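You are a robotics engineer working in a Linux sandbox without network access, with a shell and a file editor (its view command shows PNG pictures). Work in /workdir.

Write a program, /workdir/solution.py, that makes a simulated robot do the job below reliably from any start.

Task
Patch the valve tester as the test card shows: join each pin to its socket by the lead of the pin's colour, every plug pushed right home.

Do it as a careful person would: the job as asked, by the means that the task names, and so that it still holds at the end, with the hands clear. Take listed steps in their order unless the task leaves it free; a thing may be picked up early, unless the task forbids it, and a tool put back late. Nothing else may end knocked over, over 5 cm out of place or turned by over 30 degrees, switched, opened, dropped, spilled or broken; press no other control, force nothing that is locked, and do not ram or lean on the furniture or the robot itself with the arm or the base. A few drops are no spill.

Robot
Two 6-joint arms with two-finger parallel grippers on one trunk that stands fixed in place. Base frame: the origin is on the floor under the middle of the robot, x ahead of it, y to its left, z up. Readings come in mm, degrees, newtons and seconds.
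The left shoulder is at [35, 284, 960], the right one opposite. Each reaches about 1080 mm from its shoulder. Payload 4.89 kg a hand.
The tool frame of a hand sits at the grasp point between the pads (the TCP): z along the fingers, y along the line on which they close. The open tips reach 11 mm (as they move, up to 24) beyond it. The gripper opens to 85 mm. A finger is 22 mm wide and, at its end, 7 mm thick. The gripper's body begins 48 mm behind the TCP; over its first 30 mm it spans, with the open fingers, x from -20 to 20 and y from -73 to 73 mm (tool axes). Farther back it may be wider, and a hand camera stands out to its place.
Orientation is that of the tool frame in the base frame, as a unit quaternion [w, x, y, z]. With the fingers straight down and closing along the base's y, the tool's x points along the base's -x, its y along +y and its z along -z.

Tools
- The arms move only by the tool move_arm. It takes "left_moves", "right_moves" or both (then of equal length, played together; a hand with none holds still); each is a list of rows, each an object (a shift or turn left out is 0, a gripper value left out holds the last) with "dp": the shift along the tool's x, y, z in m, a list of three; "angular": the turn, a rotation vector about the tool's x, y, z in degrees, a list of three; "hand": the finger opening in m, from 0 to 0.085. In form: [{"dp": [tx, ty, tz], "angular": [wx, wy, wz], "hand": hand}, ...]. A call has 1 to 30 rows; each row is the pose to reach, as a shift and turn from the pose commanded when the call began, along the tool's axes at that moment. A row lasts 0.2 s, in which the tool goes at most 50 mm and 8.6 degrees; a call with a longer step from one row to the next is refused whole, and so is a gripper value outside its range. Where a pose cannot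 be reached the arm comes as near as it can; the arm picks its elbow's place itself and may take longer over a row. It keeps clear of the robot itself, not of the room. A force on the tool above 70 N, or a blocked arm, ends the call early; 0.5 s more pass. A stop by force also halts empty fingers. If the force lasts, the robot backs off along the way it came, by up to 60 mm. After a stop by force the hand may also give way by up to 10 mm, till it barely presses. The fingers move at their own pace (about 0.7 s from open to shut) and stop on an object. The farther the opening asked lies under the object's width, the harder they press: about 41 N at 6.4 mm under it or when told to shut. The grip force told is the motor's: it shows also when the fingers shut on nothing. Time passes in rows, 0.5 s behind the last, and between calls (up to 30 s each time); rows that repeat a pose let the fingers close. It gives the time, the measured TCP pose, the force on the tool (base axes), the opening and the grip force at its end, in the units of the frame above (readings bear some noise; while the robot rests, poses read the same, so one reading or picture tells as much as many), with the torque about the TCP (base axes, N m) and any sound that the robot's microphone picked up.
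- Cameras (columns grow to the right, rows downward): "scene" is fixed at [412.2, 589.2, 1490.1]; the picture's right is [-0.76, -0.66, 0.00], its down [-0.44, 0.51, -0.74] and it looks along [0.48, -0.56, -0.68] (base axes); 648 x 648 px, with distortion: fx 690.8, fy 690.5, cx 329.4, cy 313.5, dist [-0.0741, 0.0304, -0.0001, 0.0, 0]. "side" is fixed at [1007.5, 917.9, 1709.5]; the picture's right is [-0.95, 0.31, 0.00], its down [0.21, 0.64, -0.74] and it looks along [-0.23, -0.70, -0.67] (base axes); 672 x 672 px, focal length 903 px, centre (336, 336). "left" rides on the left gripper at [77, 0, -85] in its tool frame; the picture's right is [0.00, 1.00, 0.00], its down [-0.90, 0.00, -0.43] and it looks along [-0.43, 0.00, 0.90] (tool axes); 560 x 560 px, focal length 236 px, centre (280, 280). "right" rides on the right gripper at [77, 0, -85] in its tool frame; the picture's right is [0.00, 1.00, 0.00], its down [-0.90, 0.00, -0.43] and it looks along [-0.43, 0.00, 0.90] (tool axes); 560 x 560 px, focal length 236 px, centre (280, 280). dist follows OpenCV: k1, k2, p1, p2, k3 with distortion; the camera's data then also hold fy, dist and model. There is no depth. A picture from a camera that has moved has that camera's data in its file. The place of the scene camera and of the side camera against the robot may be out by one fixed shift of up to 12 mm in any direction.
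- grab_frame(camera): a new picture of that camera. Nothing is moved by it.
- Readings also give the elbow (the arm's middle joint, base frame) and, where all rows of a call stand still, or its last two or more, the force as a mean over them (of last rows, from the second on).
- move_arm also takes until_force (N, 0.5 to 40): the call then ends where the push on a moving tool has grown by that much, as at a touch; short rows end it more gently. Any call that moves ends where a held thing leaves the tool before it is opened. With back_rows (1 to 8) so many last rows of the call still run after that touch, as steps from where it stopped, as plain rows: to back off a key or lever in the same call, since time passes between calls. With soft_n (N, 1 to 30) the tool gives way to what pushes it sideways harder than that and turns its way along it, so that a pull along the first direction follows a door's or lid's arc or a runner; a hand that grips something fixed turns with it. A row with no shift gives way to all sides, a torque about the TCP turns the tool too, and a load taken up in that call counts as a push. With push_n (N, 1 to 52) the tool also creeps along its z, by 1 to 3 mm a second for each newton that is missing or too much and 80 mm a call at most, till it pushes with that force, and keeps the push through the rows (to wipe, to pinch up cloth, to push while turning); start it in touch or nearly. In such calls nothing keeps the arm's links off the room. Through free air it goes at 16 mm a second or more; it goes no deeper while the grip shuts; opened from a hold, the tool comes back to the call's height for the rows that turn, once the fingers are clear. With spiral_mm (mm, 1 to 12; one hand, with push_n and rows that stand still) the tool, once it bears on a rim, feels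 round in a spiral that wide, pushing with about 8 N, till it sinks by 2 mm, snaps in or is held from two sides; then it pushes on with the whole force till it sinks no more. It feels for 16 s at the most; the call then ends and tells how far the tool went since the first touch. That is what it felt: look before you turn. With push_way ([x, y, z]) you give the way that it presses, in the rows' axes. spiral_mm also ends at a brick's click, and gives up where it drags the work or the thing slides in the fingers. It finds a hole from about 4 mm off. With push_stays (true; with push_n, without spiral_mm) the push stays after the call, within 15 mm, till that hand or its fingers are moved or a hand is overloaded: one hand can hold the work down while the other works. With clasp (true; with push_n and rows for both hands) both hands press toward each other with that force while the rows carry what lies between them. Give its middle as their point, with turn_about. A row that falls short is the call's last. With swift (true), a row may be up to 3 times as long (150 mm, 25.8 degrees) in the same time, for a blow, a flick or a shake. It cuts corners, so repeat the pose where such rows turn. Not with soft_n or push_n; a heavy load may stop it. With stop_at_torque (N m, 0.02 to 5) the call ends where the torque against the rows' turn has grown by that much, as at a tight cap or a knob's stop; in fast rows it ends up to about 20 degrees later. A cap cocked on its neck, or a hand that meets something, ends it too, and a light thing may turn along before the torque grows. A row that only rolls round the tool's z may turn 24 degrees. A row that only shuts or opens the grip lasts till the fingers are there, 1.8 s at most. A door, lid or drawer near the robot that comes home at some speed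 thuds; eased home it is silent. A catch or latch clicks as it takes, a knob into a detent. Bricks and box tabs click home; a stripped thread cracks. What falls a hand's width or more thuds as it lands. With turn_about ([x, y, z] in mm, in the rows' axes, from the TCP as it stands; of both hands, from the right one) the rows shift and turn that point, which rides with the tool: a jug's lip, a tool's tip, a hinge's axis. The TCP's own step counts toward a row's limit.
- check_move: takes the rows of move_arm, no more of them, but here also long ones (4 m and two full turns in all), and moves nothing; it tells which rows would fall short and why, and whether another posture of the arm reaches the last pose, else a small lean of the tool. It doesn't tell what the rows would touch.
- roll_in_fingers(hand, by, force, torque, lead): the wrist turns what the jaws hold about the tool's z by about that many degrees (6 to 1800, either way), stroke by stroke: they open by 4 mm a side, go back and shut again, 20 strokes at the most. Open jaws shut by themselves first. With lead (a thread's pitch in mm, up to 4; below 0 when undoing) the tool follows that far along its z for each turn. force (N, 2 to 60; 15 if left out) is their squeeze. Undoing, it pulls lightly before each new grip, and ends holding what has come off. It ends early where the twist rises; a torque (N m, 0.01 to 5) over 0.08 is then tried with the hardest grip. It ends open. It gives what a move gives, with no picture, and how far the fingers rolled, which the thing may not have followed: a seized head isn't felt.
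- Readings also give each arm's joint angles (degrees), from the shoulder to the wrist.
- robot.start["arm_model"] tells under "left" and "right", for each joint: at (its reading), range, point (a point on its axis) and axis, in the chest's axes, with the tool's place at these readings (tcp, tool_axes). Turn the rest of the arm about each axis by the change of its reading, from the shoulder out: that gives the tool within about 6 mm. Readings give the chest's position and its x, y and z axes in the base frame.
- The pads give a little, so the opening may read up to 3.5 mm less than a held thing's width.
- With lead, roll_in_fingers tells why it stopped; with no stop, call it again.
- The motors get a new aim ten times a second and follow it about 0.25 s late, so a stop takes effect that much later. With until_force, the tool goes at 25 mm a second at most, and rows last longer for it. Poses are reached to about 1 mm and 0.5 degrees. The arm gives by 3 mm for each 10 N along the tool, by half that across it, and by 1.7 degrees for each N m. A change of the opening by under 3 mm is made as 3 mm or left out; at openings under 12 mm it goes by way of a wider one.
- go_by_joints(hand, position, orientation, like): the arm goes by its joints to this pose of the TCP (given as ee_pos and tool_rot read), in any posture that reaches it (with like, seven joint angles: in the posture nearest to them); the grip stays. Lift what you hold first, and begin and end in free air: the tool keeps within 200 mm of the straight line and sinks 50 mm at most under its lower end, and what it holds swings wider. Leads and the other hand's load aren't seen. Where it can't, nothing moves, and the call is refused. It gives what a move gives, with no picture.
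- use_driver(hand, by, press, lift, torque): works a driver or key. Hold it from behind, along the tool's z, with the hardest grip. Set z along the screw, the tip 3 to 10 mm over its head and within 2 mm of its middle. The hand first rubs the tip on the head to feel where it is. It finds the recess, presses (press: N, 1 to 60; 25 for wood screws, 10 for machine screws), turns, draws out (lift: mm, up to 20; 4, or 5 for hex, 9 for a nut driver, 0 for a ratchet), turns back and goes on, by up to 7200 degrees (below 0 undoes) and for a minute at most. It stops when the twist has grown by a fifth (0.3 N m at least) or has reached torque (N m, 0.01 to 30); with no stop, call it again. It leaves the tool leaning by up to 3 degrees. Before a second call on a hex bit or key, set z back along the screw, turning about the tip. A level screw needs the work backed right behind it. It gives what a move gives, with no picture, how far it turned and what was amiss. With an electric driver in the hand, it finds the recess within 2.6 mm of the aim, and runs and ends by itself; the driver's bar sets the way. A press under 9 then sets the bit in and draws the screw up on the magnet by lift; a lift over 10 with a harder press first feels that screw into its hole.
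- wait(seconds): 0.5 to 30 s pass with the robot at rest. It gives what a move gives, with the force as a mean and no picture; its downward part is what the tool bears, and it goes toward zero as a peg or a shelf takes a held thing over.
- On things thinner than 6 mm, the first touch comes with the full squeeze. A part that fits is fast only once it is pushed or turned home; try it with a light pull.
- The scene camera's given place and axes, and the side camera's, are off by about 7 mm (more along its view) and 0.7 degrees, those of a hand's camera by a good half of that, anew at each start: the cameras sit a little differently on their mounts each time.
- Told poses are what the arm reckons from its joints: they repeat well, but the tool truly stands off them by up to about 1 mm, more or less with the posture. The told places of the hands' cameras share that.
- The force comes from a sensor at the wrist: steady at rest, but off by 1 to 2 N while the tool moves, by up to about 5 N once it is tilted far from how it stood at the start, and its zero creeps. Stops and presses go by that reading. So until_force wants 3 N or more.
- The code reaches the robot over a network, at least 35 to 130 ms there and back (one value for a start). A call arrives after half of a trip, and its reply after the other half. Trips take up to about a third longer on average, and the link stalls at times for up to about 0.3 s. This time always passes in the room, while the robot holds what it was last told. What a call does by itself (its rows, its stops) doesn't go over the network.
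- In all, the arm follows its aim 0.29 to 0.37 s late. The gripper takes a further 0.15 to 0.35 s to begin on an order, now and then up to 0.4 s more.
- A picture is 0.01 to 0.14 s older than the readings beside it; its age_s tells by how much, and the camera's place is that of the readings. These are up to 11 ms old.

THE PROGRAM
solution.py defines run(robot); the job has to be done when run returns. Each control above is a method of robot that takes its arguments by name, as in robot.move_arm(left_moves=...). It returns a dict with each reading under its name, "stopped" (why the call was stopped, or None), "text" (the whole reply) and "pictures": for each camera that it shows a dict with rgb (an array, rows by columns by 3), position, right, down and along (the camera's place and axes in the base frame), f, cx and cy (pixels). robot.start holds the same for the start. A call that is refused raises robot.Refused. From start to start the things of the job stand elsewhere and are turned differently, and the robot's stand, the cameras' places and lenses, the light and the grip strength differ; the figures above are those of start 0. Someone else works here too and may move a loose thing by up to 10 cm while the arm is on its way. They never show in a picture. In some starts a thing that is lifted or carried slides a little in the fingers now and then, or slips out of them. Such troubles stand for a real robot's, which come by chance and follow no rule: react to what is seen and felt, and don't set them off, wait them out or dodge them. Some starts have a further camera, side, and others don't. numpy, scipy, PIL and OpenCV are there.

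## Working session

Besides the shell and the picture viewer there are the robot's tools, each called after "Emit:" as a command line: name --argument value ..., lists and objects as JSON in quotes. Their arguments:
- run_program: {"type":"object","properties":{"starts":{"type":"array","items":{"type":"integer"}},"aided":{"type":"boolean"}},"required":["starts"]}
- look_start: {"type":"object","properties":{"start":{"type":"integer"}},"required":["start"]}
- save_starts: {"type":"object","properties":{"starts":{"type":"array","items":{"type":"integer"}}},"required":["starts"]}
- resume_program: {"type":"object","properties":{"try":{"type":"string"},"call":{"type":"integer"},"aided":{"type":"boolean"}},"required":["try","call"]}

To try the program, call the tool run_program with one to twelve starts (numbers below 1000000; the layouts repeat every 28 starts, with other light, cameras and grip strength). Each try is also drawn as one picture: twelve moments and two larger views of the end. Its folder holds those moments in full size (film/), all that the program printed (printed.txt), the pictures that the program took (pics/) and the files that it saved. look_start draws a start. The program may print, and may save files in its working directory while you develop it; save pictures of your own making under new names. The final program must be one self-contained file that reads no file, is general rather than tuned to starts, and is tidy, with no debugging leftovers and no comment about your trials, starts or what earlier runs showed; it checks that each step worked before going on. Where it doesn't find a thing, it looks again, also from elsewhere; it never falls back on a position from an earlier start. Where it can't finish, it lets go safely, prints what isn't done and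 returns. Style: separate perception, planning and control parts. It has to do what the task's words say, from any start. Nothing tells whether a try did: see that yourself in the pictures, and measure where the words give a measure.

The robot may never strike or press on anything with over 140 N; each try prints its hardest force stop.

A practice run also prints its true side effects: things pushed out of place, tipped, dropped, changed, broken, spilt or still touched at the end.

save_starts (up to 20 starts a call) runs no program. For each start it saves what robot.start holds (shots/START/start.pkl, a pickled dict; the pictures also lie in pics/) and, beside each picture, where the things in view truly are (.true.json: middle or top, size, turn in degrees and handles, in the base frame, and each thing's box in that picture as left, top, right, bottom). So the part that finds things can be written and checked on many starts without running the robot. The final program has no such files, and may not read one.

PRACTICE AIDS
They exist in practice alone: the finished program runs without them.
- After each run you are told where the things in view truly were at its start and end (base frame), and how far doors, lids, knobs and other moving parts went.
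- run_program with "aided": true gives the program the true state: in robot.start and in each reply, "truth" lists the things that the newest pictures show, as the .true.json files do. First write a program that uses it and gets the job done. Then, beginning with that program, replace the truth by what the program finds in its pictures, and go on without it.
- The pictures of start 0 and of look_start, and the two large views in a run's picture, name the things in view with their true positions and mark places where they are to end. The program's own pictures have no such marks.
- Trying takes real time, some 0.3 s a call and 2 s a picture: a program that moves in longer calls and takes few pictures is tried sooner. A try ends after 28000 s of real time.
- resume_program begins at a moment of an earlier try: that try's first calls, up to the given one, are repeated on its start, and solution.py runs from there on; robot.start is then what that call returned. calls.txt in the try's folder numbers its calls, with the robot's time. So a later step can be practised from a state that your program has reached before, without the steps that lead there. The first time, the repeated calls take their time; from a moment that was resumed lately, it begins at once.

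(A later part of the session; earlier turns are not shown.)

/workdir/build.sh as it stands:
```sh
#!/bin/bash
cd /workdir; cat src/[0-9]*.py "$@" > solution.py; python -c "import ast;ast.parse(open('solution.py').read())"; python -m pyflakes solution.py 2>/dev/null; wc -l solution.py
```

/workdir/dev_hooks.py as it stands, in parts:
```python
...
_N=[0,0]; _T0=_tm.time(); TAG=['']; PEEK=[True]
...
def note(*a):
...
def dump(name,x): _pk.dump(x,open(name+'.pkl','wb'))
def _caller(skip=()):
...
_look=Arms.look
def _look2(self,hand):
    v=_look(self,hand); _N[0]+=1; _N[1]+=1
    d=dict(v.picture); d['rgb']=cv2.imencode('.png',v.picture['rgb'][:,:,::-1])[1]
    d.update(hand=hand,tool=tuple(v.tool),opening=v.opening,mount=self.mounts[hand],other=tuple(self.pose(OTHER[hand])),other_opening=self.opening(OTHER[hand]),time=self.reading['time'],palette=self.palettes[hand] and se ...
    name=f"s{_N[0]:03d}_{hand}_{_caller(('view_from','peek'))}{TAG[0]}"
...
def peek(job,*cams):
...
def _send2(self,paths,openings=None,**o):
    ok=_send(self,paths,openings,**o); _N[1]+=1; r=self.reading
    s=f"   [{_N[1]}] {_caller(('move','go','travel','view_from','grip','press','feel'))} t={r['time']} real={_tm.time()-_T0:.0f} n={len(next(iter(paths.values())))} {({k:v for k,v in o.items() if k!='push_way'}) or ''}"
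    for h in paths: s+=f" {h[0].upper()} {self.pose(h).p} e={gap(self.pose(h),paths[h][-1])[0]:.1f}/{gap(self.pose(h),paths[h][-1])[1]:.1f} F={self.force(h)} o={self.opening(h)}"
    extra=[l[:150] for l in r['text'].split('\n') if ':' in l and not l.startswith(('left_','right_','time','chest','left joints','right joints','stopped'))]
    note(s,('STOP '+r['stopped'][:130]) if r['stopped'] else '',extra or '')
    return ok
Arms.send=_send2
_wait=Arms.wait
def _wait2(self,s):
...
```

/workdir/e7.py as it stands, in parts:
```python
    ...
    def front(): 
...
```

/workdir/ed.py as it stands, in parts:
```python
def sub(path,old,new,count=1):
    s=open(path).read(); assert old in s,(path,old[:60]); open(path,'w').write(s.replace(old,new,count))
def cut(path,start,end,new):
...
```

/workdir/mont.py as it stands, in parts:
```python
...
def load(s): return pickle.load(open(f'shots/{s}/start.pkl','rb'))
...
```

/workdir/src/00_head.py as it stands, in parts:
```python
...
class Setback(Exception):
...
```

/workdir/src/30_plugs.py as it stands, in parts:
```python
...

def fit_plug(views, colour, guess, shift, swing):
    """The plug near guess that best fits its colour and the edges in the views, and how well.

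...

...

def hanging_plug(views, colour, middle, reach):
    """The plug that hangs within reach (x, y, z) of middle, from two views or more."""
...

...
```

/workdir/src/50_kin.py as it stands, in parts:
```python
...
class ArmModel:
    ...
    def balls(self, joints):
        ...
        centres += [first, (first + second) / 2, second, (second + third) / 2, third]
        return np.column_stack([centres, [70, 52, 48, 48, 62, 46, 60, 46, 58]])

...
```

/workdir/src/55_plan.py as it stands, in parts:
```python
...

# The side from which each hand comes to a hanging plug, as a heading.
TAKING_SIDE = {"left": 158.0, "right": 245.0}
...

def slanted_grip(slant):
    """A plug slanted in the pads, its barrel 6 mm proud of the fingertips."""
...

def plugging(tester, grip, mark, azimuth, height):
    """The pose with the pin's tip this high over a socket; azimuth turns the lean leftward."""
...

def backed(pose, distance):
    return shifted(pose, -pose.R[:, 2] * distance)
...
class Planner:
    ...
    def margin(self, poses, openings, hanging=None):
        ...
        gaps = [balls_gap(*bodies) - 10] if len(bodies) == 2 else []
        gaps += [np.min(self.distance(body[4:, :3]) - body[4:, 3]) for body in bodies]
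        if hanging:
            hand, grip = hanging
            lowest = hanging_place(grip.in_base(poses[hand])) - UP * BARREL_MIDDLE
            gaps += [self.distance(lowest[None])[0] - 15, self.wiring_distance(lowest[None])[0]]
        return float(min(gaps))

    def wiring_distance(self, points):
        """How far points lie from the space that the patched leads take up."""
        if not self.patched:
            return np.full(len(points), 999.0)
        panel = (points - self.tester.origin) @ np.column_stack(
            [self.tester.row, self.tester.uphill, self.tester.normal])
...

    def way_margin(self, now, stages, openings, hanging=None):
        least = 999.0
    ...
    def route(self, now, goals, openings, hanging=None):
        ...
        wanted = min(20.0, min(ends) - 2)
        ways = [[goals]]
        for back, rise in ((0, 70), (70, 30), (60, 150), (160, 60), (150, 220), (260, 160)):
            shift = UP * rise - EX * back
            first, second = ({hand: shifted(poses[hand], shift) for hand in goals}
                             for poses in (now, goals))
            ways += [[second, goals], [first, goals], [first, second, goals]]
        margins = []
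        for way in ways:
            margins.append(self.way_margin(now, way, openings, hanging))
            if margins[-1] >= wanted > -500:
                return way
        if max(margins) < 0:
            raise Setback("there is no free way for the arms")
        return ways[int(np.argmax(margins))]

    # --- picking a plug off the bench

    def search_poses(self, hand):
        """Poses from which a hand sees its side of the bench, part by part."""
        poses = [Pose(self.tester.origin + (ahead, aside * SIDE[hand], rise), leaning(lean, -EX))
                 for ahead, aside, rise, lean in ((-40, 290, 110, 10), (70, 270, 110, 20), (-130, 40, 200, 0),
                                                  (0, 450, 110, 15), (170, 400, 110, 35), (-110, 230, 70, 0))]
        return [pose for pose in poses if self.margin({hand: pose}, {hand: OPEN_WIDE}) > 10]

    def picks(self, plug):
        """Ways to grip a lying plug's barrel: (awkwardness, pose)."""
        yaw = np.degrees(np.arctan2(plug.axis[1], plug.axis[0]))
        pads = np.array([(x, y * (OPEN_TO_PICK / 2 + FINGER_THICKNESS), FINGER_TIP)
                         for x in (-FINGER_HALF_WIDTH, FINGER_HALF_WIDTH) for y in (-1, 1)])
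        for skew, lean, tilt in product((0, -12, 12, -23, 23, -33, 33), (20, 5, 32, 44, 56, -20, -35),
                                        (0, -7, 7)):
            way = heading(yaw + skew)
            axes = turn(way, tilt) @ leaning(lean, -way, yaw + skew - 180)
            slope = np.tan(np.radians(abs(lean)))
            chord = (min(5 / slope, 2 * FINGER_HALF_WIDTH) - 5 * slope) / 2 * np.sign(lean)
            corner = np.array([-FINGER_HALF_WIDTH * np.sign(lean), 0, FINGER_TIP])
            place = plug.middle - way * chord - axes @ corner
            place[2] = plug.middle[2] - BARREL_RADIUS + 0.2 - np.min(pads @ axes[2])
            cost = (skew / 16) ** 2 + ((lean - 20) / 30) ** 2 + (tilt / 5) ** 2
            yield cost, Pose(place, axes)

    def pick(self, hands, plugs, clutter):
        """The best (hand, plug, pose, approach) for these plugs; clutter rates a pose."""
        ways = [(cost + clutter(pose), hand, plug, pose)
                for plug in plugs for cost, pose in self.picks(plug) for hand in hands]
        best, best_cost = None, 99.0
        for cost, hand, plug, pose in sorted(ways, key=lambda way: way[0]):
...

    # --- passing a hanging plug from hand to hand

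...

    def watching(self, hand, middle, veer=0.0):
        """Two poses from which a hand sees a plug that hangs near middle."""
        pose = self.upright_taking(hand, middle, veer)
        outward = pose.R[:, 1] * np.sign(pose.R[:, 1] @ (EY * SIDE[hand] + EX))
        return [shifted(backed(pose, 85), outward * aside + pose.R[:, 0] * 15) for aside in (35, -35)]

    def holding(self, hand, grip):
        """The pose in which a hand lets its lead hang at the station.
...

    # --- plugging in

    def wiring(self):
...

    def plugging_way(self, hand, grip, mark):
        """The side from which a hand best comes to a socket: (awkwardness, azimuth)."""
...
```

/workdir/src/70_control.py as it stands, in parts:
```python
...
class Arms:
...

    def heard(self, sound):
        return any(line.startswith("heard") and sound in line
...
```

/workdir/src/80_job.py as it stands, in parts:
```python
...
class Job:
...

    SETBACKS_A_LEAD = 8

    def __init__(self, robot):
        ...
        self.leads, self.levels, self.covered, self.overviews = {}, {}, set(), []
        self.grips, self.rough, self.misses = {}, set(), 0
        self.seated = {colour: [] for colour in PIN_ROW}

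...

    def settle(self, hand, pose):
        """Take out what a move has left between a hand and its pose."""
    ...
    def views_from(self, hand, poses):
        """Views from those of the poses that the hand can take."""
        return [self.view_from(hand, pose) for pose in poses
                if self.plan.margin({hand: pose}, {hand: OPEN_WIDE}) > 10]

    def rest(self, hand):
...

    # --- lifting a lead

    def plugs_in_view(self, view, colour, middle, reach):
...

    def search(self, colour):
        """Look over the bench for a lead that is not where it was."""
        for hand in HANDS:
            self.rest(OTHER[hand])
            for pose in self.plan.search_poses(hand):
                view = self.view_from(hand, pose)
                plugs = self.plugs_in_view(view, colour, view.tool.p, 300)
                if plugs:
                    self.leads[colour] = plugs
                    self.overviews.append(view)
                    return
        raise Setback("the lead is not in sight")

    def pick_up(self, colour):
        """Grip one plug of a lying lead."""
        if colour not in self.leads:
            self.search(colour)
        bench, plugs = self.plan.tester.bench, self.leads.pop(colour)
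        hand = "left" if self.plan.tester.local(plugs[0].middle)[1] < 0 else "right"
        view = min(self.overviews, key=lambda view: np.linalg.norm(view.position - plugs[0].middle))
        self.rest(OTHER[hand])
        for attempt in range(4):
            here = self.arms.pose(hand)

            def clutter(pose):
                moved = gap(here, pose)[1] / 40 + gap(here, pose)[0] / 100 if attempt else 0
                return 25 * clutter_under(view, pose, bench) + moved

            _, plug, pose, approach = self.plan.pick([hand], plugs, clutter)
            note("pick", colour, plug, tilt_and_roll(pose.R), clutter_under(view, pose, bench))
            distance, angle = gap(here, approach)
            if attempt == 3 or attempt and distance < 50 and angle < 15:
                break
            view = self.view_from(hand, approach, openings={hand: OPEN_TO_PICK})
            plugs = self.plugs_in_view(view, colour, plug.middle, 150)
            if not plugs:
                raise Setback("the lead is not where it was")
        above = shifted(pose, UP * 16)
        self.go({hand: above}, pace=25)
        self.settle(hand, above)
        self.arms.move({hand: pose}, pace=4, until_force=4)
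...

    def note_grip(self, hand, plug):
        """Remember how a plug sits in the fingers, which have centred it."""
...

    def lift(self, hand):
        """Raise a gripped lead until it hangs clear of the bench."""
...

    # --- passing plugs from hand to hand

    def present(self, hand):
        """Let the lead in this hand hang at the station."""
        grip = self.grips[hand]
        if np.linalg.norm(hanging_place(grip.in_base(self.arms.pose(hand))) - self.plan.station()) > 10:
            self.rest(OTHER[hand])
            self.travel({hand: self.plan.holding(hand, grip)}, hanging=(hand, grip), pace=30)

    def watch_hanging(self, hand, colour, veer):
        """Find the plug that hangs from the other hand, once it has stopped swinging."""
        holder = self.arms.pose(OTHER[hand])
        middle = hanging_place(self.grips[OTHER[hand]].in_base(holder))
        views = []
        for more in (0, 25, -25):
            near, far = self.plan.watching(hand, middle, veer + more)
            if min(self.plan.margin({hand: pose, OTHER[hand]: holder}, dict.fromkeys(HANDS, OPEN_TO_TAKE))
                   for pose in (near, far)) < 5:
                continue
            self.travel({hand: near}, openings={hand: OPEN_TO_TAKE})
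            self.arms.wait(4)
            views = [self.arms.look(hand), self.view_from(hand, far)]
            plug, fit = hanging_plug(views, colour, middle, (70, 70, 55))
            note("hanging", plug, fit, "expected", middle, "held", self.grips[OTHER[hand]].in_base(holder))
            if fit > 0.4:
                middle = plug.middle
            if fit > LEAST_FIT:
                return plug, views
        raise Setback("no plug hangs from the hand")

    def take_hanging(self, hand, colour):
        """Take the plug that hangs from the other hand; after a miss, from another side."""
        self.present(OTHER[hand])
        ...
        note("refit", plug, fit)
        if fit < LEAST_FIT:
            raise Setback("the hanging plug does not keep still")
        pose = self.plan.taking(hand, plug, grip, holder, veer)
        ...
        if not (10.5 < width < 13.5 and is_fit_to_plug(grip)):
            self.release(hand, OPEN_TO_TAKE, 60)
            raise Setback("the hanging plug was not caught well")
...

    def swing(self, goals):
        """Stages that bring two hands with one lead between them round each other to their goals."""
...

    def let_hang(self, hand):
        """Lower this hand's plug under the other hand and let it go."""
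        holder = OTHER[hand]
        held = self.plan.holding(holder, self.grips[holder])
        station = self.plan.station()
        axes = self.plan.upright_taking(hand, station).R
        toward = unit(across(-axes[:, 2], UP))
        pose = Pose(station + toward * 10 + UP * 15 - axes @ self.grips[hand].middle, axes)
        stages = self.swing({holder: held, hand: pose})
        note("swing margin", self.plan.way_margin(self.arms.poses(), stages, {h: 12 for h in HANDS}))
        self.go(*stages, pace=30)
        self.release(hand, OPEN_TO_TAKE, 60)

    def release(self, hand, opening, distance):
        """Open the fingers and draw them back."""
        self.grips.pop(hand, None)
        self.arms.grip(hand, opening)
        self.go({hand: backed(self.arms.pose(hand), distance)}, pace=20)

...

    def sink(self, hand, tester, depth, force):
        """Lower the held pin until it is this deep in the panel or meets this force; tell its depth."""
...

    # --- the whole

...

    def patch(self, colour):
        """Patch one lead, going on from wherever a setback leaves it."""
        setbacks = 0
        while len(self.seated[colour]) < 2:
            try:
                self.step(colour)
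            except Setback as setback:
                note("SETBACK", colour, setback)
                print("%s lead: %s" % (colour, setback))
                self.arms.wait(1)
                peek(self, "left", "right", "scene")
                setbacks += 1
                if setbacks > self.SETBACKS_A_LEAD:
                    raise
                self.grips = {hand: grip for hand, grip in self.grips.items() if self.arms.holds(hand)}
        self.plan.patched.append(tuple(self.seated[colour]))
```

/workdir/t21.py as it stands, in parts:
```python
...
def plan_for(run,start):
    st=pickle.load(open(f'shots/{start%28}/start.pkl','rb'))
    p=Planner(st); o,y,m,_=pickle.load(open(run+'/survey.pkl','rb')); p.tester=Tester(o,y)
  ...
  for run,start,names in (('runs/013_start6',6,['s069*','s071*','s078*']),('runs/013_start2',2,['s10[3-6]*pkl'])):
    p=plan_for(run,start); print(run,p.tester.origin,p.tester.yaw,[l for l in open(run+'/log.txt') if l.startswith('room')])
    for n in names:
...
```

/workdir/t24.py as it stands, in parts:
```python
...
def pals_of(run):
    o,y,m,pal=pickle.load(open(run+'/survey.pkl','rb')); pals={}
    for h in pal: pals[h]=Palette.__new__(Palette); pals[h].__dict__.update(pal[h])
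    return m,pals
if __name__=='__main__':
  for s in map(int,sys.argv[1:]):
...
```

```bash
cd /workdir && cat > p2.py <<'E'
from ed import *
cut(P,"# The side from which","def slanted_grip",'''# The side from which each hand comes to a hanging plug, and those from which it looks first.
TAKING_SIDE = {"left": 158.0, "right": 245.0}
WATCHING_SIDES = {"left": (215.0, 155.0), "right": (175.0, 235.0)}

# A plug is carried HIGH over the wiring, comes down a GATE outside its row and goes in LOW.
# So it pushes the other leads aside, and never dives through one of their loops.
HIGH, LOW, GATE = 165.0, 16.0, 40.0

# Where a pin is tried round its socket's middle: toward the wrist and aside, in mm.
DABS = np.array([(0, 0), (1.8, 0), (-1.8, 0), (3.6, 0), (-3.6, 0), (0.9, 1.4), (-0.9, -1.4),
                 (0.9, -1.4), (-0.9, 1.4), (5.4, 0), (-5.4, 0)])


''')
cut(P,"def plugging(","def backed",'''def plugging(tester, grip, mark, azimuth, height, out=0.0):
    """The pose with the pin's tip this high over a socket and so far outside its row.

    azimuth turns the hand's lean leftward from the front.
    """
    tip = tester.socket(*mark) + tester.normal * height + tester.uphill * (out if mark[0] else -out)
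    return placing(grip, tip, -tester.normal, turn(tester.normal, -azimuth) @ -tester.uphill)


''')
sub(P,'''        gaps += [np.min(self.distance(body[4:, :3]) - body[4:, 3]) for body in bodies]
        if hanging:
            hand, grip = hanging
            lowest = hanging_place(grip.in_base(poses[hand])) - UP * BARREL_MIDDLE
            gaps += [self.distance(lowest[None])[0] - 15, self.wiring_distance(lowest[None])[0]]
        return float(min(gaps))
''','''        gaps += [np.min(self.distance(body[4:, :3]) - body[4:, 3]) for body in bodies]
        if hanging:
            hand, grip = hanging
            gaps.append(self.hanging_margin(grip.in_base(poses[hand])))
        return float(min(gaps))

    def hanging_margin(self, held):
        """How clear of the room a lead hangs from this plug, and how well over the bench."""
        line = hanging_place(held) + UP * np.array([[-BARREL_MIDDLE], [30], [90]])
        return min(self.distance(line).min() - 15, self.wiring_distance(line).min() + 20,
                   line[0, 0] - self.front - 10)
''')
sub(K,"[70, 52, 48, 48, 62, 46, 60, 46, 58]","[70, 52, 48, 48, 66, 46, 64, 46, 58]")
cut(P,"        ways = [[goals]]\n","    # --- picking",'''        ways = [[goals]]
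        if hanging:
            ways.append(self.along_front(now, goals, *hanging) + [goals])
        for back, rise in ((0, 70), (70, 30), (60, 150), (160, 60), (150, 220), (260, 160)):
            shift = UP * rise - EX * back
            first, second = ({hand: shifted(poses[hand], shift) for hand in goals}
                             for poses in (now, goals))
            ways += [[second, goals], [first, goals], [first, second, goals]]
        return self.freest(now, ways, openings, wanted, hanging)

    def freest(self, now, ways, openings, wanted, hanging=None):
        """The first of the ways that has the wanted margin, or else the one with the most."""
        margins = []
        for way in ways:
            margins.append(self.way_margin(now, way, openings, hanging))
            if margins[-1] >= wanted > -500:
                return way
        if max(margins) < -5:
            raise Setback("there is no free way for the arms")
        return ways[int(np.argmax(margins))]

    def along_front(self, now, goals, hand, grip):
        """Stages that carry a hanging lead along the strip of bench in front of the tester."""
        start, end = (hanging_place(grip.in_base(poses[hand])) for poses in (now, goals))
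        shares = np.linspace(0, 1, 5)
        stages = []
        for share, pose in zip(shares, blend(now[hand], goals[hand], shares)):
            place = start + share * (end - start)
            edge = self.tester.origin + self.tester.row * np.clip(self.tester.local(place)[1], -200, 200)
            place[0] = min(place[0], max(self.front + 45, (self.front + edge[0]) / 2 - 30))
            stages.append({hand: shifted(pose, place - hanging_place(grip.in_base(pose)))})
        return stages

    def swing(self, now, grips, goals):
        """Stages that bring two hands with one lead between them round each other to their goals."""
        turns = {hand: blend(now[hand], goals[hand], (0.25, 0.5, 0.75)) for hand in HANDS}
        stages = []
        for left, right in zip(turns["left"], turns["right"]):
            span = (grips["left"].in_base(left).at(PLUG_END) - grips["right"].in_base(right).at(PLUG_END))
            wanted = np.sqrt(max(165 ** 2 - span[0] ** 2 - span[2] ** 2, 0))
            spread = EY * max(0.0, min(wanted, 140) - span[1]) / 2
            stages.append({"left": shifted(left, spread), "right": shifted(right, -spread)})
        ways = []
        for back, rise, ends in product((0, 60), (0, 50, 100), (False, True)):
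            way = [now] + stages + [goals] if ends else stages
            ways.append([{hand: shifted(pose, UP * rise - EX * back) for hand, pose in stage.items()}
                         for stage in way] + [goals])
        return self.freest(now, ways, dict.fromkeys(HANDS, 12.0), 8.0)

''')
cut(P,"    def search_poses(","    def picks(",'''    def search_poses(self, trace):
        """Hands and poses from which they see the bench, part by part, beginning near trace."""
        places = ((-40, 290, 110, 10), (70, 270, 110, 20), (-130, 40, 200, 0), (0, 450, 110, 15),
                  (170, 400, 110, 35), (-110, 230, 70, 0))
        near = self.nearer_hand(trace)
        ways = [(near, Pose(np.array([*trace[:2], self.tester.bench + 160]), leaning(10, -EX)))]
        for hand in (near, OTHER[near]):
            ways += [(hand, Pose(self.tester.origin + (ahead, aside * SIDE[hand], rise), leaning(lean, -EX)))
                     for ahead, aside, rise, lean in places]
        return [(hand, pose) for hand, pose in ways if self.is_free(hand, pose)]

    def nearer_hand(self, point):
        return "left" if self.tester.local(point)[1] < 0 else "right"

''')
sub(P,"    def way_margin(",'''    def is_free(self, hand, pose):
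        """Whether an open hand can stand there, clear of the room and of the wiring."""
        return self.way_margin({hand: pose}, [{hand: pose}], {hand: OPEN_WIDE}) > 10

    def way_margin(''')
sub(P,'''        ways = [(cost + clutter(pose), hand, plug, pose)
                for plug in plugs for cost, pose in self.picks(plug) for hand in hands]
''','''        rated = [(cost + clutter(pose), plug, pose) for plug in plugs for cost, pose in self.picks(plug)]
        ways = [(cost + 4 * (hand != self.nearer_hand(plug.middle)), hand, plug, pose)
                for cost, plug, pose in rated for hand in hands]
''')
sub(P,"    # --- passing a hanging plug",'''    def lifting(self, now, hand, grip, openings):
        """Stages that raise a gripped lead until it hangs clear of the bench or the wiring."""
        pose = now[hand]
        lowest = hanging_place(grip.in_base(pose)) - UP * BARREL_MIDDLE
        depth, place, _ = self.tester.local(lowest)
        over_tester = abs(place) < TESTER_HALF_WIDTH + 10 and depth > TESTER_FRONT - 10
        rise = self.tester.bench + (210 if over_tester else 45) - lowest[2]
        if rise < 25:
            return []
        ways = [[{hand: shifted(pose, -EX * back * 0.7 + UP * rise * 0.2)},
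                 {hand: Pose(pose.p - EX * back + UP * rise, turn(EY, -back / 6) @ pose.R)}]
                for back in (0, 40, 80, 120, 160)]
        return max(ways, key=lambda way: min(self.way_margin(now, way, openings), 8))

    # --- passing a hanging plug''')
cut(P,"    def watching(","    def holding(",'''    def watching(self, hand, middle, veer=0.0):
        """Two poses from which a hand sees a plug that hangs near middle, against the bench."""
        return [looking(middle, 220, 37, side + veer, side + veer - 180) for side in WATCHING_SIDES[hand]]

''')
sub(P,"    # --- plugging in\n",'''    def letting_hang(self, hand, grips):
        """Poses from which this hand lets its plug hang at the station, under the other hand."""
        axes = self.upright_taking(hand, self.station()).R
        middle = self.station() + unit(across(-axes[:, 2], UP)) * 10 + UP * 15
        return {hand: Pose(middle - axes @ grips[hand].middle, axes),
                OTHER[hand]: self.holding(OTHER[hand], grips[OTHER[hand]])}

    # --- plugging in
''')
cut(P,"    def plugging_way(",None,'''    def pair(self, first, grip, mark, azimuth, height, out):
        """Poses with one hand's plug over a socket of the upper row, and the other's waiting near."""
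        second, tester = OTHER[first], self.tester
        waiting = plugging(tester, BEST_GRIP, mark, SIDE[second] * 25, 62 + 0.75 * height)
        shift = tester.row * SIDE[first] * 90 + tester.uphill * (out / 2 - 115)
        return {first: plugging(tester, grip, mark, azimuth, height, out), second: shifted(waiting, shift)}

    def entering(self, hand, grip, mark, azimuth):
        """The stages by which a held plug comes to stand over its socket."""
        if mark[0]:
            return [self.pair(hand, grip, mark, azimuth, *place)
                    for place in ((HIGH, GATE), (LOW, GATE), (LOW, 0))]
        return [{hand: plugging(self.tester, grip, mark, azimuth, *place)}
                for place in ((70, GATE + 10), (LOW, GATE), (LOW, 0))]

    def plugging_margin(self, hand, grip, mark, azimuth):
        """The least margin of a hand that pushes a plug home and draws back."""
        home = plugging(self.tester, grip, mark, azimuth, -PIN_END)
        return min(self.margin({hand: pose}, {hand: OPEN_AT_PANEL}) for pose in (home, backed(home, 140)))

    def plugging_way(self, hand, grip, mark):
        """The side from which a hand best comes to a socket: (awkwardness, azimuth)."""
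        plugs, arches = self.wiring()
        ways = [(99.0, 0.0)]
        for outward in (-15, 0, 15, 35, 55, 75, 90):
            azimuth = outward * SIDE[hand]
            margin = min(self.plugging_margin(hand, grip, mark, azimuth),
                         *(self.margin(stage, dict.fromkeys(HANDS, 12.0))
                           for stage in self.entering(hand, grip, mark, azimuth)))
            balls = hand_balls(plugging(self.tester, grip, mark, azimuth, -PIN_END), OPEN_AT_PANEL)

            def depths(points):
                return np.max(balls[:, 3] - np.linalg.norm(points[:, None] - balls[:, :3], axis=2), 1)

            cost = (np.sum(np.maximum(depths(plugs) + 9, 0)) + np.sum(np.maximum(depths(arches) + 10, 0)) / 40
                    + max(0.0, 18 - margin) / 4 + abs(outward - (70 if mark[0] else 10)) / 60)
            if margin > LEAST_MARGIN + 3:
                ways.append((float(cost), azimuth))
        return min(ways)

    def sheddings(self, hand, pose):
        """Ways to draw back fingers on which a lead hangs, each pointing them at a part of the panel."""
        for row, column in ((0.5, 4), (0, 0), (0, 8), (1, 0), (1, 8)):
            toward = unit(self.tester.socket(row, column) + self.tester.normal * 30 - pose.p)
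            turning = rotation_vector(turn_between(pose.R[:, 2], toward))
            axes = turn(unit(turning), min(np.linalg.norm(turning) + 10, 30)) @ pose.R
            eased = Pose(pose.p + pose.R[:, 2] * 10, axes)
            way = [{hand: eased}, {hand: shifted(backed(eased, 80), UP * 20)}]
            if min(self.margin(stage, {hand: OPEN_AT_PANEL}) for stage in way) > LEAST_MARGIN:
                yield way
''')
sub(P,"HIGH, LOW, GATE = 165.0, 16.0, 40.0\n","HIGH, LOW, GATE = 165.0, 16.0, 40.0\nLEAST_MARGIN = 4.0\n")

# ---- job
sub(J,"    SETBACKS_A_LEAD = 8\n","    SETBACKS_A_LEAD = 10\n    RESISTANCE = 7.0\n")
sub(J,"        self.grips, self.rough, self.misses = {}, set(), 0\n","        self.grips, self.rough, self.misses, self.trail, self.trace = {}, set(), 0, [], None\n")
sub(J,"    def settle(",'''    def creep(self, *stages):
        """Go where leads may be in the way, and stop at any resistance."""
        self.go(*stages, until_force=self.RESISTANCE)

    def enter(self, stages):
        """Creep through stages, and keep the way back."""
        for stage in stages:
            self.trail.append({hand: self.arms.pose(hand) for hand in stage})
            self.creep(stage)

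    def leave(self):
        """Go back the way that was entered."""
        while self.trail:
            self.arms.move(self.trail.pop(), until_force=2 * self.RESISTANCE)

    def settle(''')
sub(J,'''        return [self.view_from(hand, pose) for pose in poses
                if self.plan.margin({hand: pose}, {hand: OPEN_WIDE}) > 10]
''','''        return [self.view_from(hand, pose) for pose in poses if self.plan.is_free(hand, pose)]
''')
sub(J,"    # --- lifting a lead\n",'''    def tester_has_moved(self, hand, mark):
        """Look whether the tester still stands where it did; if not, find it anew."""
        view, before = self.arms.look(hand), self.plan.tester
        tester, count = follow_tester(view, before, mark, 4.0)
        note("tester", tester.origin - before.origin, tester.yaw - before.yaw, count)
        if count < 3:
            found, score = search_tester(view, [before.origin[2]])
            if found:
                found, count = follow_tester(view, found, mark, 5.0)
                tester = found if count >= 4 else tester
            note("searched", found and found.origin - before.origin, score, count)
        if np.linalg.norm(tester.socket(*mark) - before.socket(*mark)) < 4:
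            return False
        self.plan.tester = Tester([*tester.origin[:2], before.origin[2]], tester.yaw)
        return True

    # --- lifting a lead
''')
cut(J,"    def search(","    def note_grip(",'''    def search(self, colour):
        """Look over the bench for a lead that is not where it was."""
        for hand, pose in self.plan.search_poses(self.plan.station() if self.trace is None else self.trace):
            self.rest(OTHER[hand])
            view = self.view_from(hand, pose)
            plugs = self.plugs_in_view(view, colour, view.tool.p, 300)
            if plugs:
                self.leads[colour] = plugs
                self.overviews.append(view)
                return
        raise Setback("the lead is not in sight")

    def aim_at_plug(self, colour):
        """Bring a hand over a plug of a lying lead: the hand, the plug, the grip's pose, the view."""
        hands, here, bench = HANDS, None, self.plan.tester.bench
        self.trace = self.leads[colour][0].middle
        view = min(self.overviews[::-1], key=lambda view: np.linalg.norm(view.position - self.trace))
        for attempt in range(4):
            def clutter(pose):
                moved = gap(here, pose)[1] / 40 + gap(here, pose)[0] / 100 if attempt else 0
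                return 25 * clutter_under(view, pose, bench) + moved

            hand, plug, pose, approach = self.plan.pick(hands, self.leads[colour], clutter)
            note("pick", colour, plug, tilt_and_roll(pose.R), clutter_under(view, pose, bench))
            if attempt == 3 or attempt and np.all(np.less(gap(here, approach), (50, 15))):
                return hand, plug, pose, view
            self.rest(OTHER[hand])
            view = self.view_from(hand, approach, openings={hand: OPEN_TO_PICK})
            hands, here = [hand], view.tool
            self.leads[colour] = self.plugs_in_view(view, colour, plug.middle, 150)
            if not self.leads[colour]:
                raise Setback("the lead is not where it was")

    def lower(self, hand, pose):
        """Bring the fingertips down to the bench. False if they land on something thick."""
        above = shifted(pose, UP * 16)
        self.trail = [{hand: shifted(pose, UP * 50)}]
        self.go({hand: above}, pace=25)
        self.settle(hand, above)
        self.arms.move({hand: pose}, pace=4, until_force=4)
        return self.arms.pose(hand).p[2] < pose.p[2] + 4.5

    def make_room(self, hand, plug, pose, view):
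        """Part a plug from what lies close beside it, by opening the fingers between their leads."""
        spot = plug.at(PLUG_END + 14) + crowded_side(view, plug) * 8.7
        rake = shifted(pose, across(spot - pose.p - pose.R[:, 2] * FINGER_TIP, UP))
        if self.plan.margin({hand: rake}, {hand: 40.0}) > LEAST_MARGIN:
            self.go({hand: shifted(pose, UP * 16)}, pace=15)
            self.arms.grip(hand, SHUT)
            self.lower(hand, rake)
            self.arms.grip(hand, 40.0)
            peek(self, hand)

    def pick_up(self, colour):
        """Grip one plug of a lying lead and lift it."""
        if not self.leads.get(colour):
            self.search(colour)
        hand, plug, pose, view = self.aim_at_plug(colour)
        if not (self.lower(hand, pose) and 9.5 < self.arms.grip(hand, SHUT) < 18):
            peek(self, hand)
            self.arms.grip(hand, max(OPEN_TO_PICK, self.arms.opening(hand) + 6))
            if clutter_under(view, pose, self.plan.tester.bench) > 0.1:
                self.make_room(hand, plug, pose, view)
            raise Setback("the fingers missed the plug")
        self.note_grip(hand, plug)
        self.rough.add(hand)
        del self.leads[colour]
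        self.leave()

''')
cut(J,"    def lift(","    # --- passing plugs","")
cut(J,"    def present(","    def take_hanging(",'''    def present(self, hand):
        """Let the lead in this hand hang at the station."""
        grip = self.grips[hand]
        if np.linalg.norm(hanging_place(grip.in_base(self.arms.pose(hand))) - self.plan.station()) > 10:
            self.rest(OTHER[hand])
            widths = {h: self.arms.opening(h) for h in HANDS}
            self.creep(*self.plan.lifting(self.arms.poses(), hand, grip, widths))
            self.travel({hand: self.plan.holding(hand, grip)}, hanging=(hand, grip), pace=30)

    def watch_hanging(self, hand, colour, veer):
        """Find the plug that hangs from the other hand, once it has stopped swinging."""
        holder = self.arms.pose(OTHER[hand])
        middle = hanging_place(self.grips[OTHER[hand]].in_base(holder))
        for more in (0, 20, -20):
            first, second = self.plan.watching(hand, middle, veer + more)
            if min(self.plan.margin({hand: pose, OTHER[hand]: holder}, dict.fromkeys(HANDS, OPEN_TO_TAKE))
                   for pose in (first, second)) < LEAST_MARGIN:
                continue
            self.travel({hand: first}, openings={hand: OPEN_TO_TAKE})
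            self.arms.wait(4)
            views = [self.arms.look(hand), self.view_from(hand, second)]
            plug, fit = hanging_plug(views, colour, middle, (70, 70, 55))
            note("hanging", plug, fit, "expected", middle, "held", self.grips[OTHER[hand]].in_base(holder))
            if fit > 0.45:
                middle = plug.middle
            if fit > LEAST_FIT:
                return plug, views
        raise Setback("no plug hangs from the hand")

''')
sub(J,"        if fit < LEAST_FIT:\n            raise Setback(\"the hanging plug does not keep still\")","        if fit < 0.45:\n            raise Setback(\"the hanging plug does not keep still\")")
cut(J,"    def swing(","    # --- plugging in",'''    def let_hang(self, hand):
        """Lower this hand's plug under the other hand and let it go."""
        self.swing(self.plan.letting_hang(hand, self.grips))
        self.release(hand, OPEN_TO_TAKE)

    def swing(self, goals):
        self.go(*self.plan.swing(self.arms.poses(), self.grips, goals), pace=30)

    def release(self, hand, opening):
        """Open the fingers and draw them back from a hanging plug."""
        self.grips.pop(hand)
        self.arms.grip(hand, opening)
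        self.go({hand: backed(self.arms.pose(hand), 60)}, pace=20)

''')
sub(J,"self.release(hand, OPEN_TO_TAKE, 60)","self.release(hand)")
sub(J,"self.release(hand, OPEN_TO_TAKE)","self.release(hand)")
sub(J,"    def release(self, hand, opening):","    def release(self, hand):")
sub(J,"        self.arms.grip(hand, opening)\n        self.go({hand: backed(self.arms.pose(hand), 60)}","        self.arms.grip(hand, OPEN_TO_TAKE)\n        self.go({hand: backed(self.arms.pose(hand), 60)}")
cut(J,"    def sink(","    # --- the whole",'''    def depth(self, hand, tester):
        """How deep the held pin is in the panel."""
        return -float(tester.height(self.grips[hand].in_base(self.arms.pose(hand)).tip))

    def sink(self, hand, tester, depth, force):
        """Lower the held pin until it is this deep in the panel or meets this force; tell its depth."""
        self.arms.feel(hand, -tester.normal * (depth - self.depth(hand, tester)), force)
        if self.arms.is_blocked() or not self.arms.holds(hand):
            raise Setback("the arm is blocked, or the plug has left the fingers")
        return self.depth(hand, tester)

    def check_grip(self, hand, mark, azimuth):
        if not is_fit_to_plug(self.grips[hand]):
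            self.rough.add(hand)
            raise Setback("the plug has shifted in the fingers")
        if self.plan.plugging_margin(hand, self.grips[hand], mark, azimuth) < LEAST_MARGIN:
            raise Setback("the arm would come too near the bench")

    def feel_panel(self, hand, mark, azimuth):
        """Stand the held pin on the panel beside its socket, to see just where both of them are."""
        view = self.arms.look(hand)
        tester, count = follow_tester(view, self.plan.tester, mark, 4.0)
        seen, fit = held_plug(view, self.grips[hand])
        note("hover", tester.origin - self.plan.tester.origin, count, seen.tip, seen.slant, fit)
        pose = plugging(tester, self.grips[hand], mark, azimuth, 10)
        self.creep({hand: shifted(pose, pose.R[:, 1] * 5.5)})
        depth = self.sink(hand, tester, 12, 6)
        if depth < -5:
            depth = self.sink(hand, tester, 12, 12)
        view = self.arms.look(hand)
        tester, count = follow_tester(view, tester, mark, 3.0)
        self.grips[hand], fit = held_plug(view, self.grips[hand], tester)
        note("touch", depth, tester.origin - self.plan.tester.origin, count, self.grips[hand].tip, self.grips[hand].slant, fit)
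        view.name and dump(view.name[:4] + "_touch", (tester.origin, tester.yaw, tuple(self.grips[hand]), mark))
        self.check_grip(hand, mark, azimuth)
        return tester

    def find_hole(self, hand, tester, mark, azimuth):
        """Dab with the held pin on its socket's middle and round it, until it goes in."""
        aim = plugging(tester, self.grips[hand], mark, azimuth, 2.5)
        ways = np.array([unit(across(aim.R[:, 0], tester.normal)), aim.R[:, 1]])
        for offset in DABS:
            lifted = shifted(self.arms.pose(hand), tester.normal * (2.5 + self.depth(hand, tester)))
            self.go({hand: lifted}, {hand: shifted(aim, offset @ ways)}, pace=6)
            depths = [0.0, self.sink(hand, tester, 9, 7)]
            while depths[-2] + 0.5 < depths[-1] < 4:
                depths.append(self.sink(hand, tester, 9, 9))
            note("DAB", offset, depths[1:], ways @ (self.grips[hand].in_base(self.arms.pose(hand)).tip - tester.socket(*mark)))
            if depths[-1] >= 4:
                return
        self.rough.add(hand)
        raise Setback("the pin does not find its hole")

    def regrip(self, hand, tester, mark):
        """Loosen the fingers, so that the hole sets its plug straight, and grip it again."""
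        plug = Plug(tester.socket(*mark) - tester.normal * self.depth(hand, tester), -tester.normal)
        self.arms.grip(hand, 16.0)
        self.arms.grip(hand, SHUT)
        self.note_grip(hand, plug)

    def push_home(self, hand, tester, mark):
        """Push a plug whose pin is in its hole, harder and harder, until it snaps home."""
        for force in (24, 32, 40):
            depth = self.sink(hand, tester, PIN_END + 22, force)
            note("PUSH", force, depth, self.arms.heard("snap"))
            if self.arms.heard("snap"):
                return
            if depth > 5.5:
                self.regrip(hand, tester, mark)
        if depth > 11:
            self.arms.press(hand, self.grips[hand].axis, 52)
        if not self.arms.heard("snap"):
            self.rough.add(hand)
            raise Setback("the plug does not go home")

    def draw_back(self, hand):
        """Open the fingers and draw them out of the wiring, shedding any lead that hangs on them."""
        self.grips.pop(hand, None)
        self.trail = []
        self.arms.grip(hand, OPEN_AT_PANEL)
        self.arms.move({hand: backed(self.arms.pose(hand), 140)}, until_force=self.RESISTANCE)
        for way in self.plan.sheddings(hand, self.arms.pose(hand)):
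            if not self.arms.reading["stopped"]:
                return
            note("SHED"); peek(self, hand, "scene")
            self.arms.move(*way, until_force=self.RESISTANCE)

    def plug_in(self, hand, colour, mark, azimuth):
        """Push the held plug home from a little above its socket, and let it go."""
        above = self.arms.pose(hand)
        try:
            tester = self.feel_panel(hand, mark, azimuth)
            self.find_hole(hand, tester, mark, azimuth)
            self.push_home(hand, tester, mark)
        except Setback:
            peek(self, hand)
            pose, normal = self.arms.pose(hand), self.plan.tester.normal
            self.arms.move({hand: shifted(pose, normal * ((above.p - pose.p) @ normal))}, pace=5)
            raise
        peek(self, hand)
        self.seated[colour].append(mark)
        self.draw_back(hand)

    def plug_first(self, colour):
        """Bring both plugs to the panel and plug one into the upper row."""
        plan = self.plan
        upper, lower = (1, self.targets[colour]), (0, PIN_ROW.index(colour))
        ways = {hand: (plan.plugging_way(hand, self.grips[hand], upper),
                       plan.plugging_way(OTHER[hand], self.grips[OTHER[hand]], lower)) for hand in HANDS}
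        first = min(HANDS, key=lambda hand: ways[hand][0][0] + ways[hand][1][0])
        note("ways", ways, first)
        for hand, (cost, _) in zip((first, OTHER[first]), ways[first]):
            if cost > 50:
                self.rough.add(hand)
                raise Setback("the plug cannot be brought to its socket as it is held")
        azimuth = ways[first][0][1]
        high, *stages = plan.entering(first, self.grips[first], upper, azimuth)
        self.swing(high)
        if self.tester_has_moved(OTHER[first], upper):
            raise Setback("the tester has moved")
        self.enter(stages)
        self.plug_in(first, colour, upper, azimuth)

    def plug_second(self, colour):
        """Plug the held end into the pin of the lead's colour."""
        (hand, grip), = self.grips.items()
        mark = (0, PIN_ROW.index(colour))
        self.rest(OTHER[hand])
        cost, azimuth = self.plan.plugging_way(hand, grip, mark)
        if cost > 50:
            self.rough.add(hand)
            raise Setback("the plug cannot be brought to its pin as it is held")
        before, *stages = self.plan.entering(hand, grip, mark, azimuth)
        self.creep(before)
        self.enter(stages)
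        self.plug_in(hand, colour, mark, azimuth)

    def pull_out(self, colour):
        """Take a lead out of the panel again, because its free end is lost or badly held."""
        mark, holders = self.seated[colour][0], list(self.grips)
        (_, azimuth), hand = min((self.plan.plugging_way(hand, BEST_GRIP, mark), hand)
                                 for hand in HANDS if hand not in holders)
        *ways_out, low = self.plan.entering(hand, BEST_GRIP, mark, azimuth)
        if holders:
            self.creep({OTHER[hand]: low[OTHER[hand]]})
        else:
            self.rest(OTHER[hand])
        home = plugging(self.plan.tester, BEST_GRIP, mark, azimuth, -PIN_END)
        outward = self.plan.tester.uphill * 25
        self.travel({hand: shifted(backed(home, 140), outward)}, openings={hand: OPEN_AT_PANEL})
        self.enter([{hand: shifted(backed(home, 50), outward)}, {hand: backed(home, 50)}])
        tester, _ = follow_tester(self.arms.look(hand), self.plan.tester, mark, 4.0)
        self.enter([{hand: plugging(tester, BEST_GRIP, mark, azimuth, -PIN_END)}])
        gripped = 10.5 < self.arms.grip(hand, SHUT) < 13.5
        if gripped:
            self.note_grip(hand, Plug(tester.socket(*mark) - tester.normal * PIN_END, -tester.normal))
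            self.arms.feel(hand, tester.normal * (PIN_END + LOW), 25)
        if not gripped or self.depth(hand, tester) > 0:
            self.draw_back(hand)
            raise Setback("the plug does not come out")
        peek(self, hand)
        self.seated[colour].remove(mark)
        self.trail = [{h: stage[h] for h in self.grips} for stage in ways_out]
        self.leave()

''')
cut(J,"    def patch(",None,'''    def patch(self, colour):
        """Patch one lead, going on from wherever a setback leaves it."""
        setbacks = 0
        while len(self.seated[colour]) < 2:
            try:
                self.step(colour)
            except Setback as setback:
                note("SETBACK", colour, setback)
                print("%s lead: %s" % (colour, setback))
                peek(self, "left", "right", "scene")
                self.recover()
                setbacks += 1
                if setbacks > self.SETBACKS_A_LEAD:
                    raise
        self.plan.patched.append(tuple(self.seated[colour]))

    def recover(self):
        """Take stock of what the hands still hold, and bring them back into free air."""
        self.arms.wait(1)
        for hand in [hand for hand in self.grips if not self.arms.holds(hand)]:
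            self.trace = self.grips.pop(hand).in_base(self.arms.pose(hand)).middle
        self.leave()
''')
sub(C,"    def heard(",'''    def is_blocked(self):
        return "blocked" in (self.reading["stopped"] or "")

    def heard(''')
sub(G,"def hanging_plug(",'''def crowded_side(view, plug):
    """The level way from a lying plug toward that side on which more lies close to its barrel."""
    aside = unit(np.cross(UP, plug.axis))
    line = np.array([plug.at(length) for length in np.linspace(PIN_END, BARREL_END, 8)])
    return max((aside, -aside), key=lambda way: view.sample(
        line[:, None] + way * np.arange(9, 22, 2.0)[:, None], view.solid()).mean())


def hanging_plug(''')
E
python p2.py && python - <<'E'
import re
s=open('/workdir/dev_hooks.py').read()
s=s.replace("""    v=_look(self,hand); _N[0]+=1; _N[1]+=1
""","""    r=self.robot.grab_frame(camera=hand); v=View(hand,r['pictures'][hand],self.pose(hand),self.opening(hand),self.mounts[hand],self.palettes[hand]); _N[0]+=1; _N[1]+=1
    tr=[(t['centre'],t['yaw'],t['tilt']) for t in r.get('truth') or [] if t['name']==TAG[0][1:]+' test plug']
""").replace("d.update(hand=hand,","d.update(truth=tr,hand=hand,")
s=s.replace("_caller(('move','go',","_caller(('move','go','creep','enter',")
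s=s.replace("""    return ok
Arms.send""","""    for h in paths:
        if ok and not o.get('push_n') and gap(self.pose(h),paths[h][-1])[0]>8:
            a=self.pose(h); b=paths[h][-1]; _N[1]+=1
            note('SHORT',r['text'][:0],r[h+'_joint angles'],self.robot.check_move(**{h+'_moves':[{'dp':(a.R.T@(b.p-a.p)/1000).tolist(),'angular':rotation_vector(a.R.T@b.R).tolist()}]})['text'][:400])
    return ok
Arms.send""")
open('/workdir/dev_hooks.py','w').write(s)
E
./build.sh dev_hooks.py e4.py
```

```text
1981 solution.py
```

```bash
cd /workdir && cat > dry.py <<'E'
import dev,sys,random,re,glob,pickle,time,traceback
from dev import *
G=dev.__dict__
LOG=[]
G['note']=lambda *a: None; G['peek']=lambda *a: None; G['dump']=lambda *a: None
def layout(run):
    L=open(run+'/log.txt').read(); o,y,m,_=pickle.load(open(run+'/survey.pkl','rb'))
    r=re.search(r'room \[([^\]]*)\] \S+ (\S+) (\S+)',L); card=Card([float(x) for x in r.group(1).split()],0)
    line=[l for l in L.split('\n') if l.startswith('leads')][0]; leads={}
    for c in PIN_ROW:
        k=re.search(c+r': \[\[\S+, \[([^\]]*)\], \S+\], \[\S+, \[([^\]]*)\]',line)
        if k:
            a,b=(np.array([float(x) for x in k.group(i).split()]) for i in (1,2)); ax=unit(np.cross(UP,b-a)); ax*=np.sign(ax[1]*(o[1]-a[1]))
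            leads[c]=[Plug(p+ax*BARREL_MIDDLE,ax) for p in (a,b)]
    return Tester(o,y),card,float(r.group(2)),float(r.group(3)),leads
class Robot:
    def __init__(s,start): s.start=start
def dry(run,start,pf,seed):
    rnd=random.Random(seed); st=pickle.load(open(f'shots/{start%28}/start.pkl','rb'))
    job=Job(Robot(st)); A=job.arms; P=job.plan; P.tester,P.card,P.front,P.wall,leads=layout(run); job.leads=dict(leads)
    S={'pose':{h:resting(h) for h in HANDS},'open':{h:85. for h in HANDS},'snap':False,'c':None}; worst={}; A.reading={'stopped':None,'text':''}
    A.pose=lambda h:S['pose'][h]; A.opening=lambda h:S['open'][h]; A.wait=lambda t:None; A.heard=lambda x:S['snap']
    class Vw: name=''
    def look(h): v=Vw(); v.tool=S['pose'][h]; v.position=v.tool.p; return v
    A.look=look; job.overviews=[look('left')]
    def send(paths,openings=None,**o):
        f=sys._getframe(1)
        while f.f_code.co_name in ('move','go','travel','view_from','grip','creep','enter','feel','swing','<lambda>','settle'): f=f.f_back
        for i in range(len(next(iter(paths.values())))):
            for h in paths: S['pose'][h]=paths[h][i]
            if i%2==0:
                m=P.margin(S['pose'],S['open'])
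                k=f.f_code.co_name
                if m<worst.get(k,(99,))[0]: worst[k]=(round(m),S['c'])
        for h,w in (openings or {}).items(): S['open'][h]=w if w>1 else (12. if f.f_code.co_name!='make_room' else 0.)
        if f.f_code.co_name in('present','plug_first','plug_second','let_hang') and job.grips and rnd.random()<pf/4: S['open'][rnd.choice(list(job.grips))]=0.
        return True
    A.send=send
    def sink(h,T,depth,force):
        k=sys._getframe(1).f_code.co_name; d={'feel_panel':0,'find_hole':6,'push_home':17.5}[k]; S['snap']=k=='push_home'
        A.feel(h,-T.normal*(d-job.depth(h,T)),force); return d
    job.sink=sink
    G['follow_tester']=lambda v,t,m,r:(t,9); G['clutter_under']=lambda *a:0.2*(rnd.random()<pf); G['crowded_side']=lambda v,p:np.cross(UP,p.axis)
    job.plugs_in_view=lambda v,c,m,r:leads[c]
    def hang(views,c,middle,reach):
        ax=unit(-UP+np.array([rnd.gauss(0.15,.15),rnd.gauss(0,.15),0])); return Plug(middle+[rnd.gauss(5,8),rnd.gauss(0,8),rnd.gauss(0,4)]+ax*BARREL_MIDDLE,ax),0.8
    G['hanging_plug']=hang; G['fit_plug']=lambda v,c,p,a,b:(p,0.8)
    G['held_plug']=lambda v,g,t=None:((slanted_grip(rnd.choice([20,47,52,70])) if rnd.random()<pf else slanted_grip(g.slant+rnd.gauss(0,2))) if t else g,0.8)
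    out=[]; G['print']=lambda s:out.append(s)
    t=time.time()
    for c in patching_order(job.targets,set()):
        S['c']=c
        try: job.patch(c)
        except Exception as e: out.append('FAILED '+c+' '+traceback.format_exc()[-400:]); break
    from collections import Counter
    print(run[-10:],'%.0fs'%(time.time()-t),{k:v for k,v in worst.items() if v[0]<8},dict(Counter(o.split(': ',1)[-1] if not o.startswith('FAIL') else o for o in out)))
if __name__=='__main__':
    for run in sys.argv[2:]: dry(run,int(run.split('start')[1]),float(sys.argv[1]),1)
E
r=runs/013_start; (python dry.py 0 ${r}{2,4,5,6} > v/o1.txt 2>&1 &  python dry.py 0 ${r}{8,10,19,25} > v/o2.txt 2>&1; wait); cat v/o1.txt v/o2.txt
```

```text
013_start2 19s {'feel_panel': (-11, 'white'), 'sink': (-11, 'white'), 'find_hole': (-9, 'white'), 'draw_back': (2, 'white'), 'plug_second': (-9, 'white')} {}
013_start4 19s {'watch_hanging': (4, 'purple')} {}
013_start5 14s {'leave': (-999, 'purple'), 'feel_panel': (1, 'white'), 'sink': (2, 'white'), 'find_hole': (3, 'white'), 'draw_back': (6, 'white'), 'plug_second': (-1, 'white')} {}
013_start6 18s {} {}
013_start8 19s {} {}
13_start10 15s {'leave': (-2, 'white'), 'sink': (-2, 'white'), 'find_hole': (-2, 'white'), 'draw_back': (-5, 'white'), 'plug_second': (-3, 'white')} {'the arm would come too near the bench': 1}
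13_start19 14s {} {'the hands cannot meet': 11, 'FAILED purple Traceback (most recent call last):\n  File "/workdir/dry.py", line 53, in dry\n    try: job.patch(c)\n         ~~~~~~~~~^^^\n  File "<string>", line 1889, in patch\n  File "<string>", line 1880, in step\n  File "<string>", line 1689, in let_hang\n  File "<string>", line 1243, in letting_hang\n  File "<string>", line 1235, in holding\ndev.Setback: the hands cannot meet\n': 1}
13_start25 14s {} {'the hands cannot meet': 11, 'FAILED purple Traceback (most recent call last):\n  File "/workdir/dry.py", line 53, in dry\n    try: job.patch(c)\n         ~~~~~~~~~^^^\n  File "<string>", line 1889, in patch\n  File "<string>", line 1880, in step\n  File "<string>", line 1689, in let_hang\n  File "<string>", line 1243, in letting_hang\n  File "<string>", line 1235, in holding\ndev.Setback: the hands cannot meet\n': 1}
```

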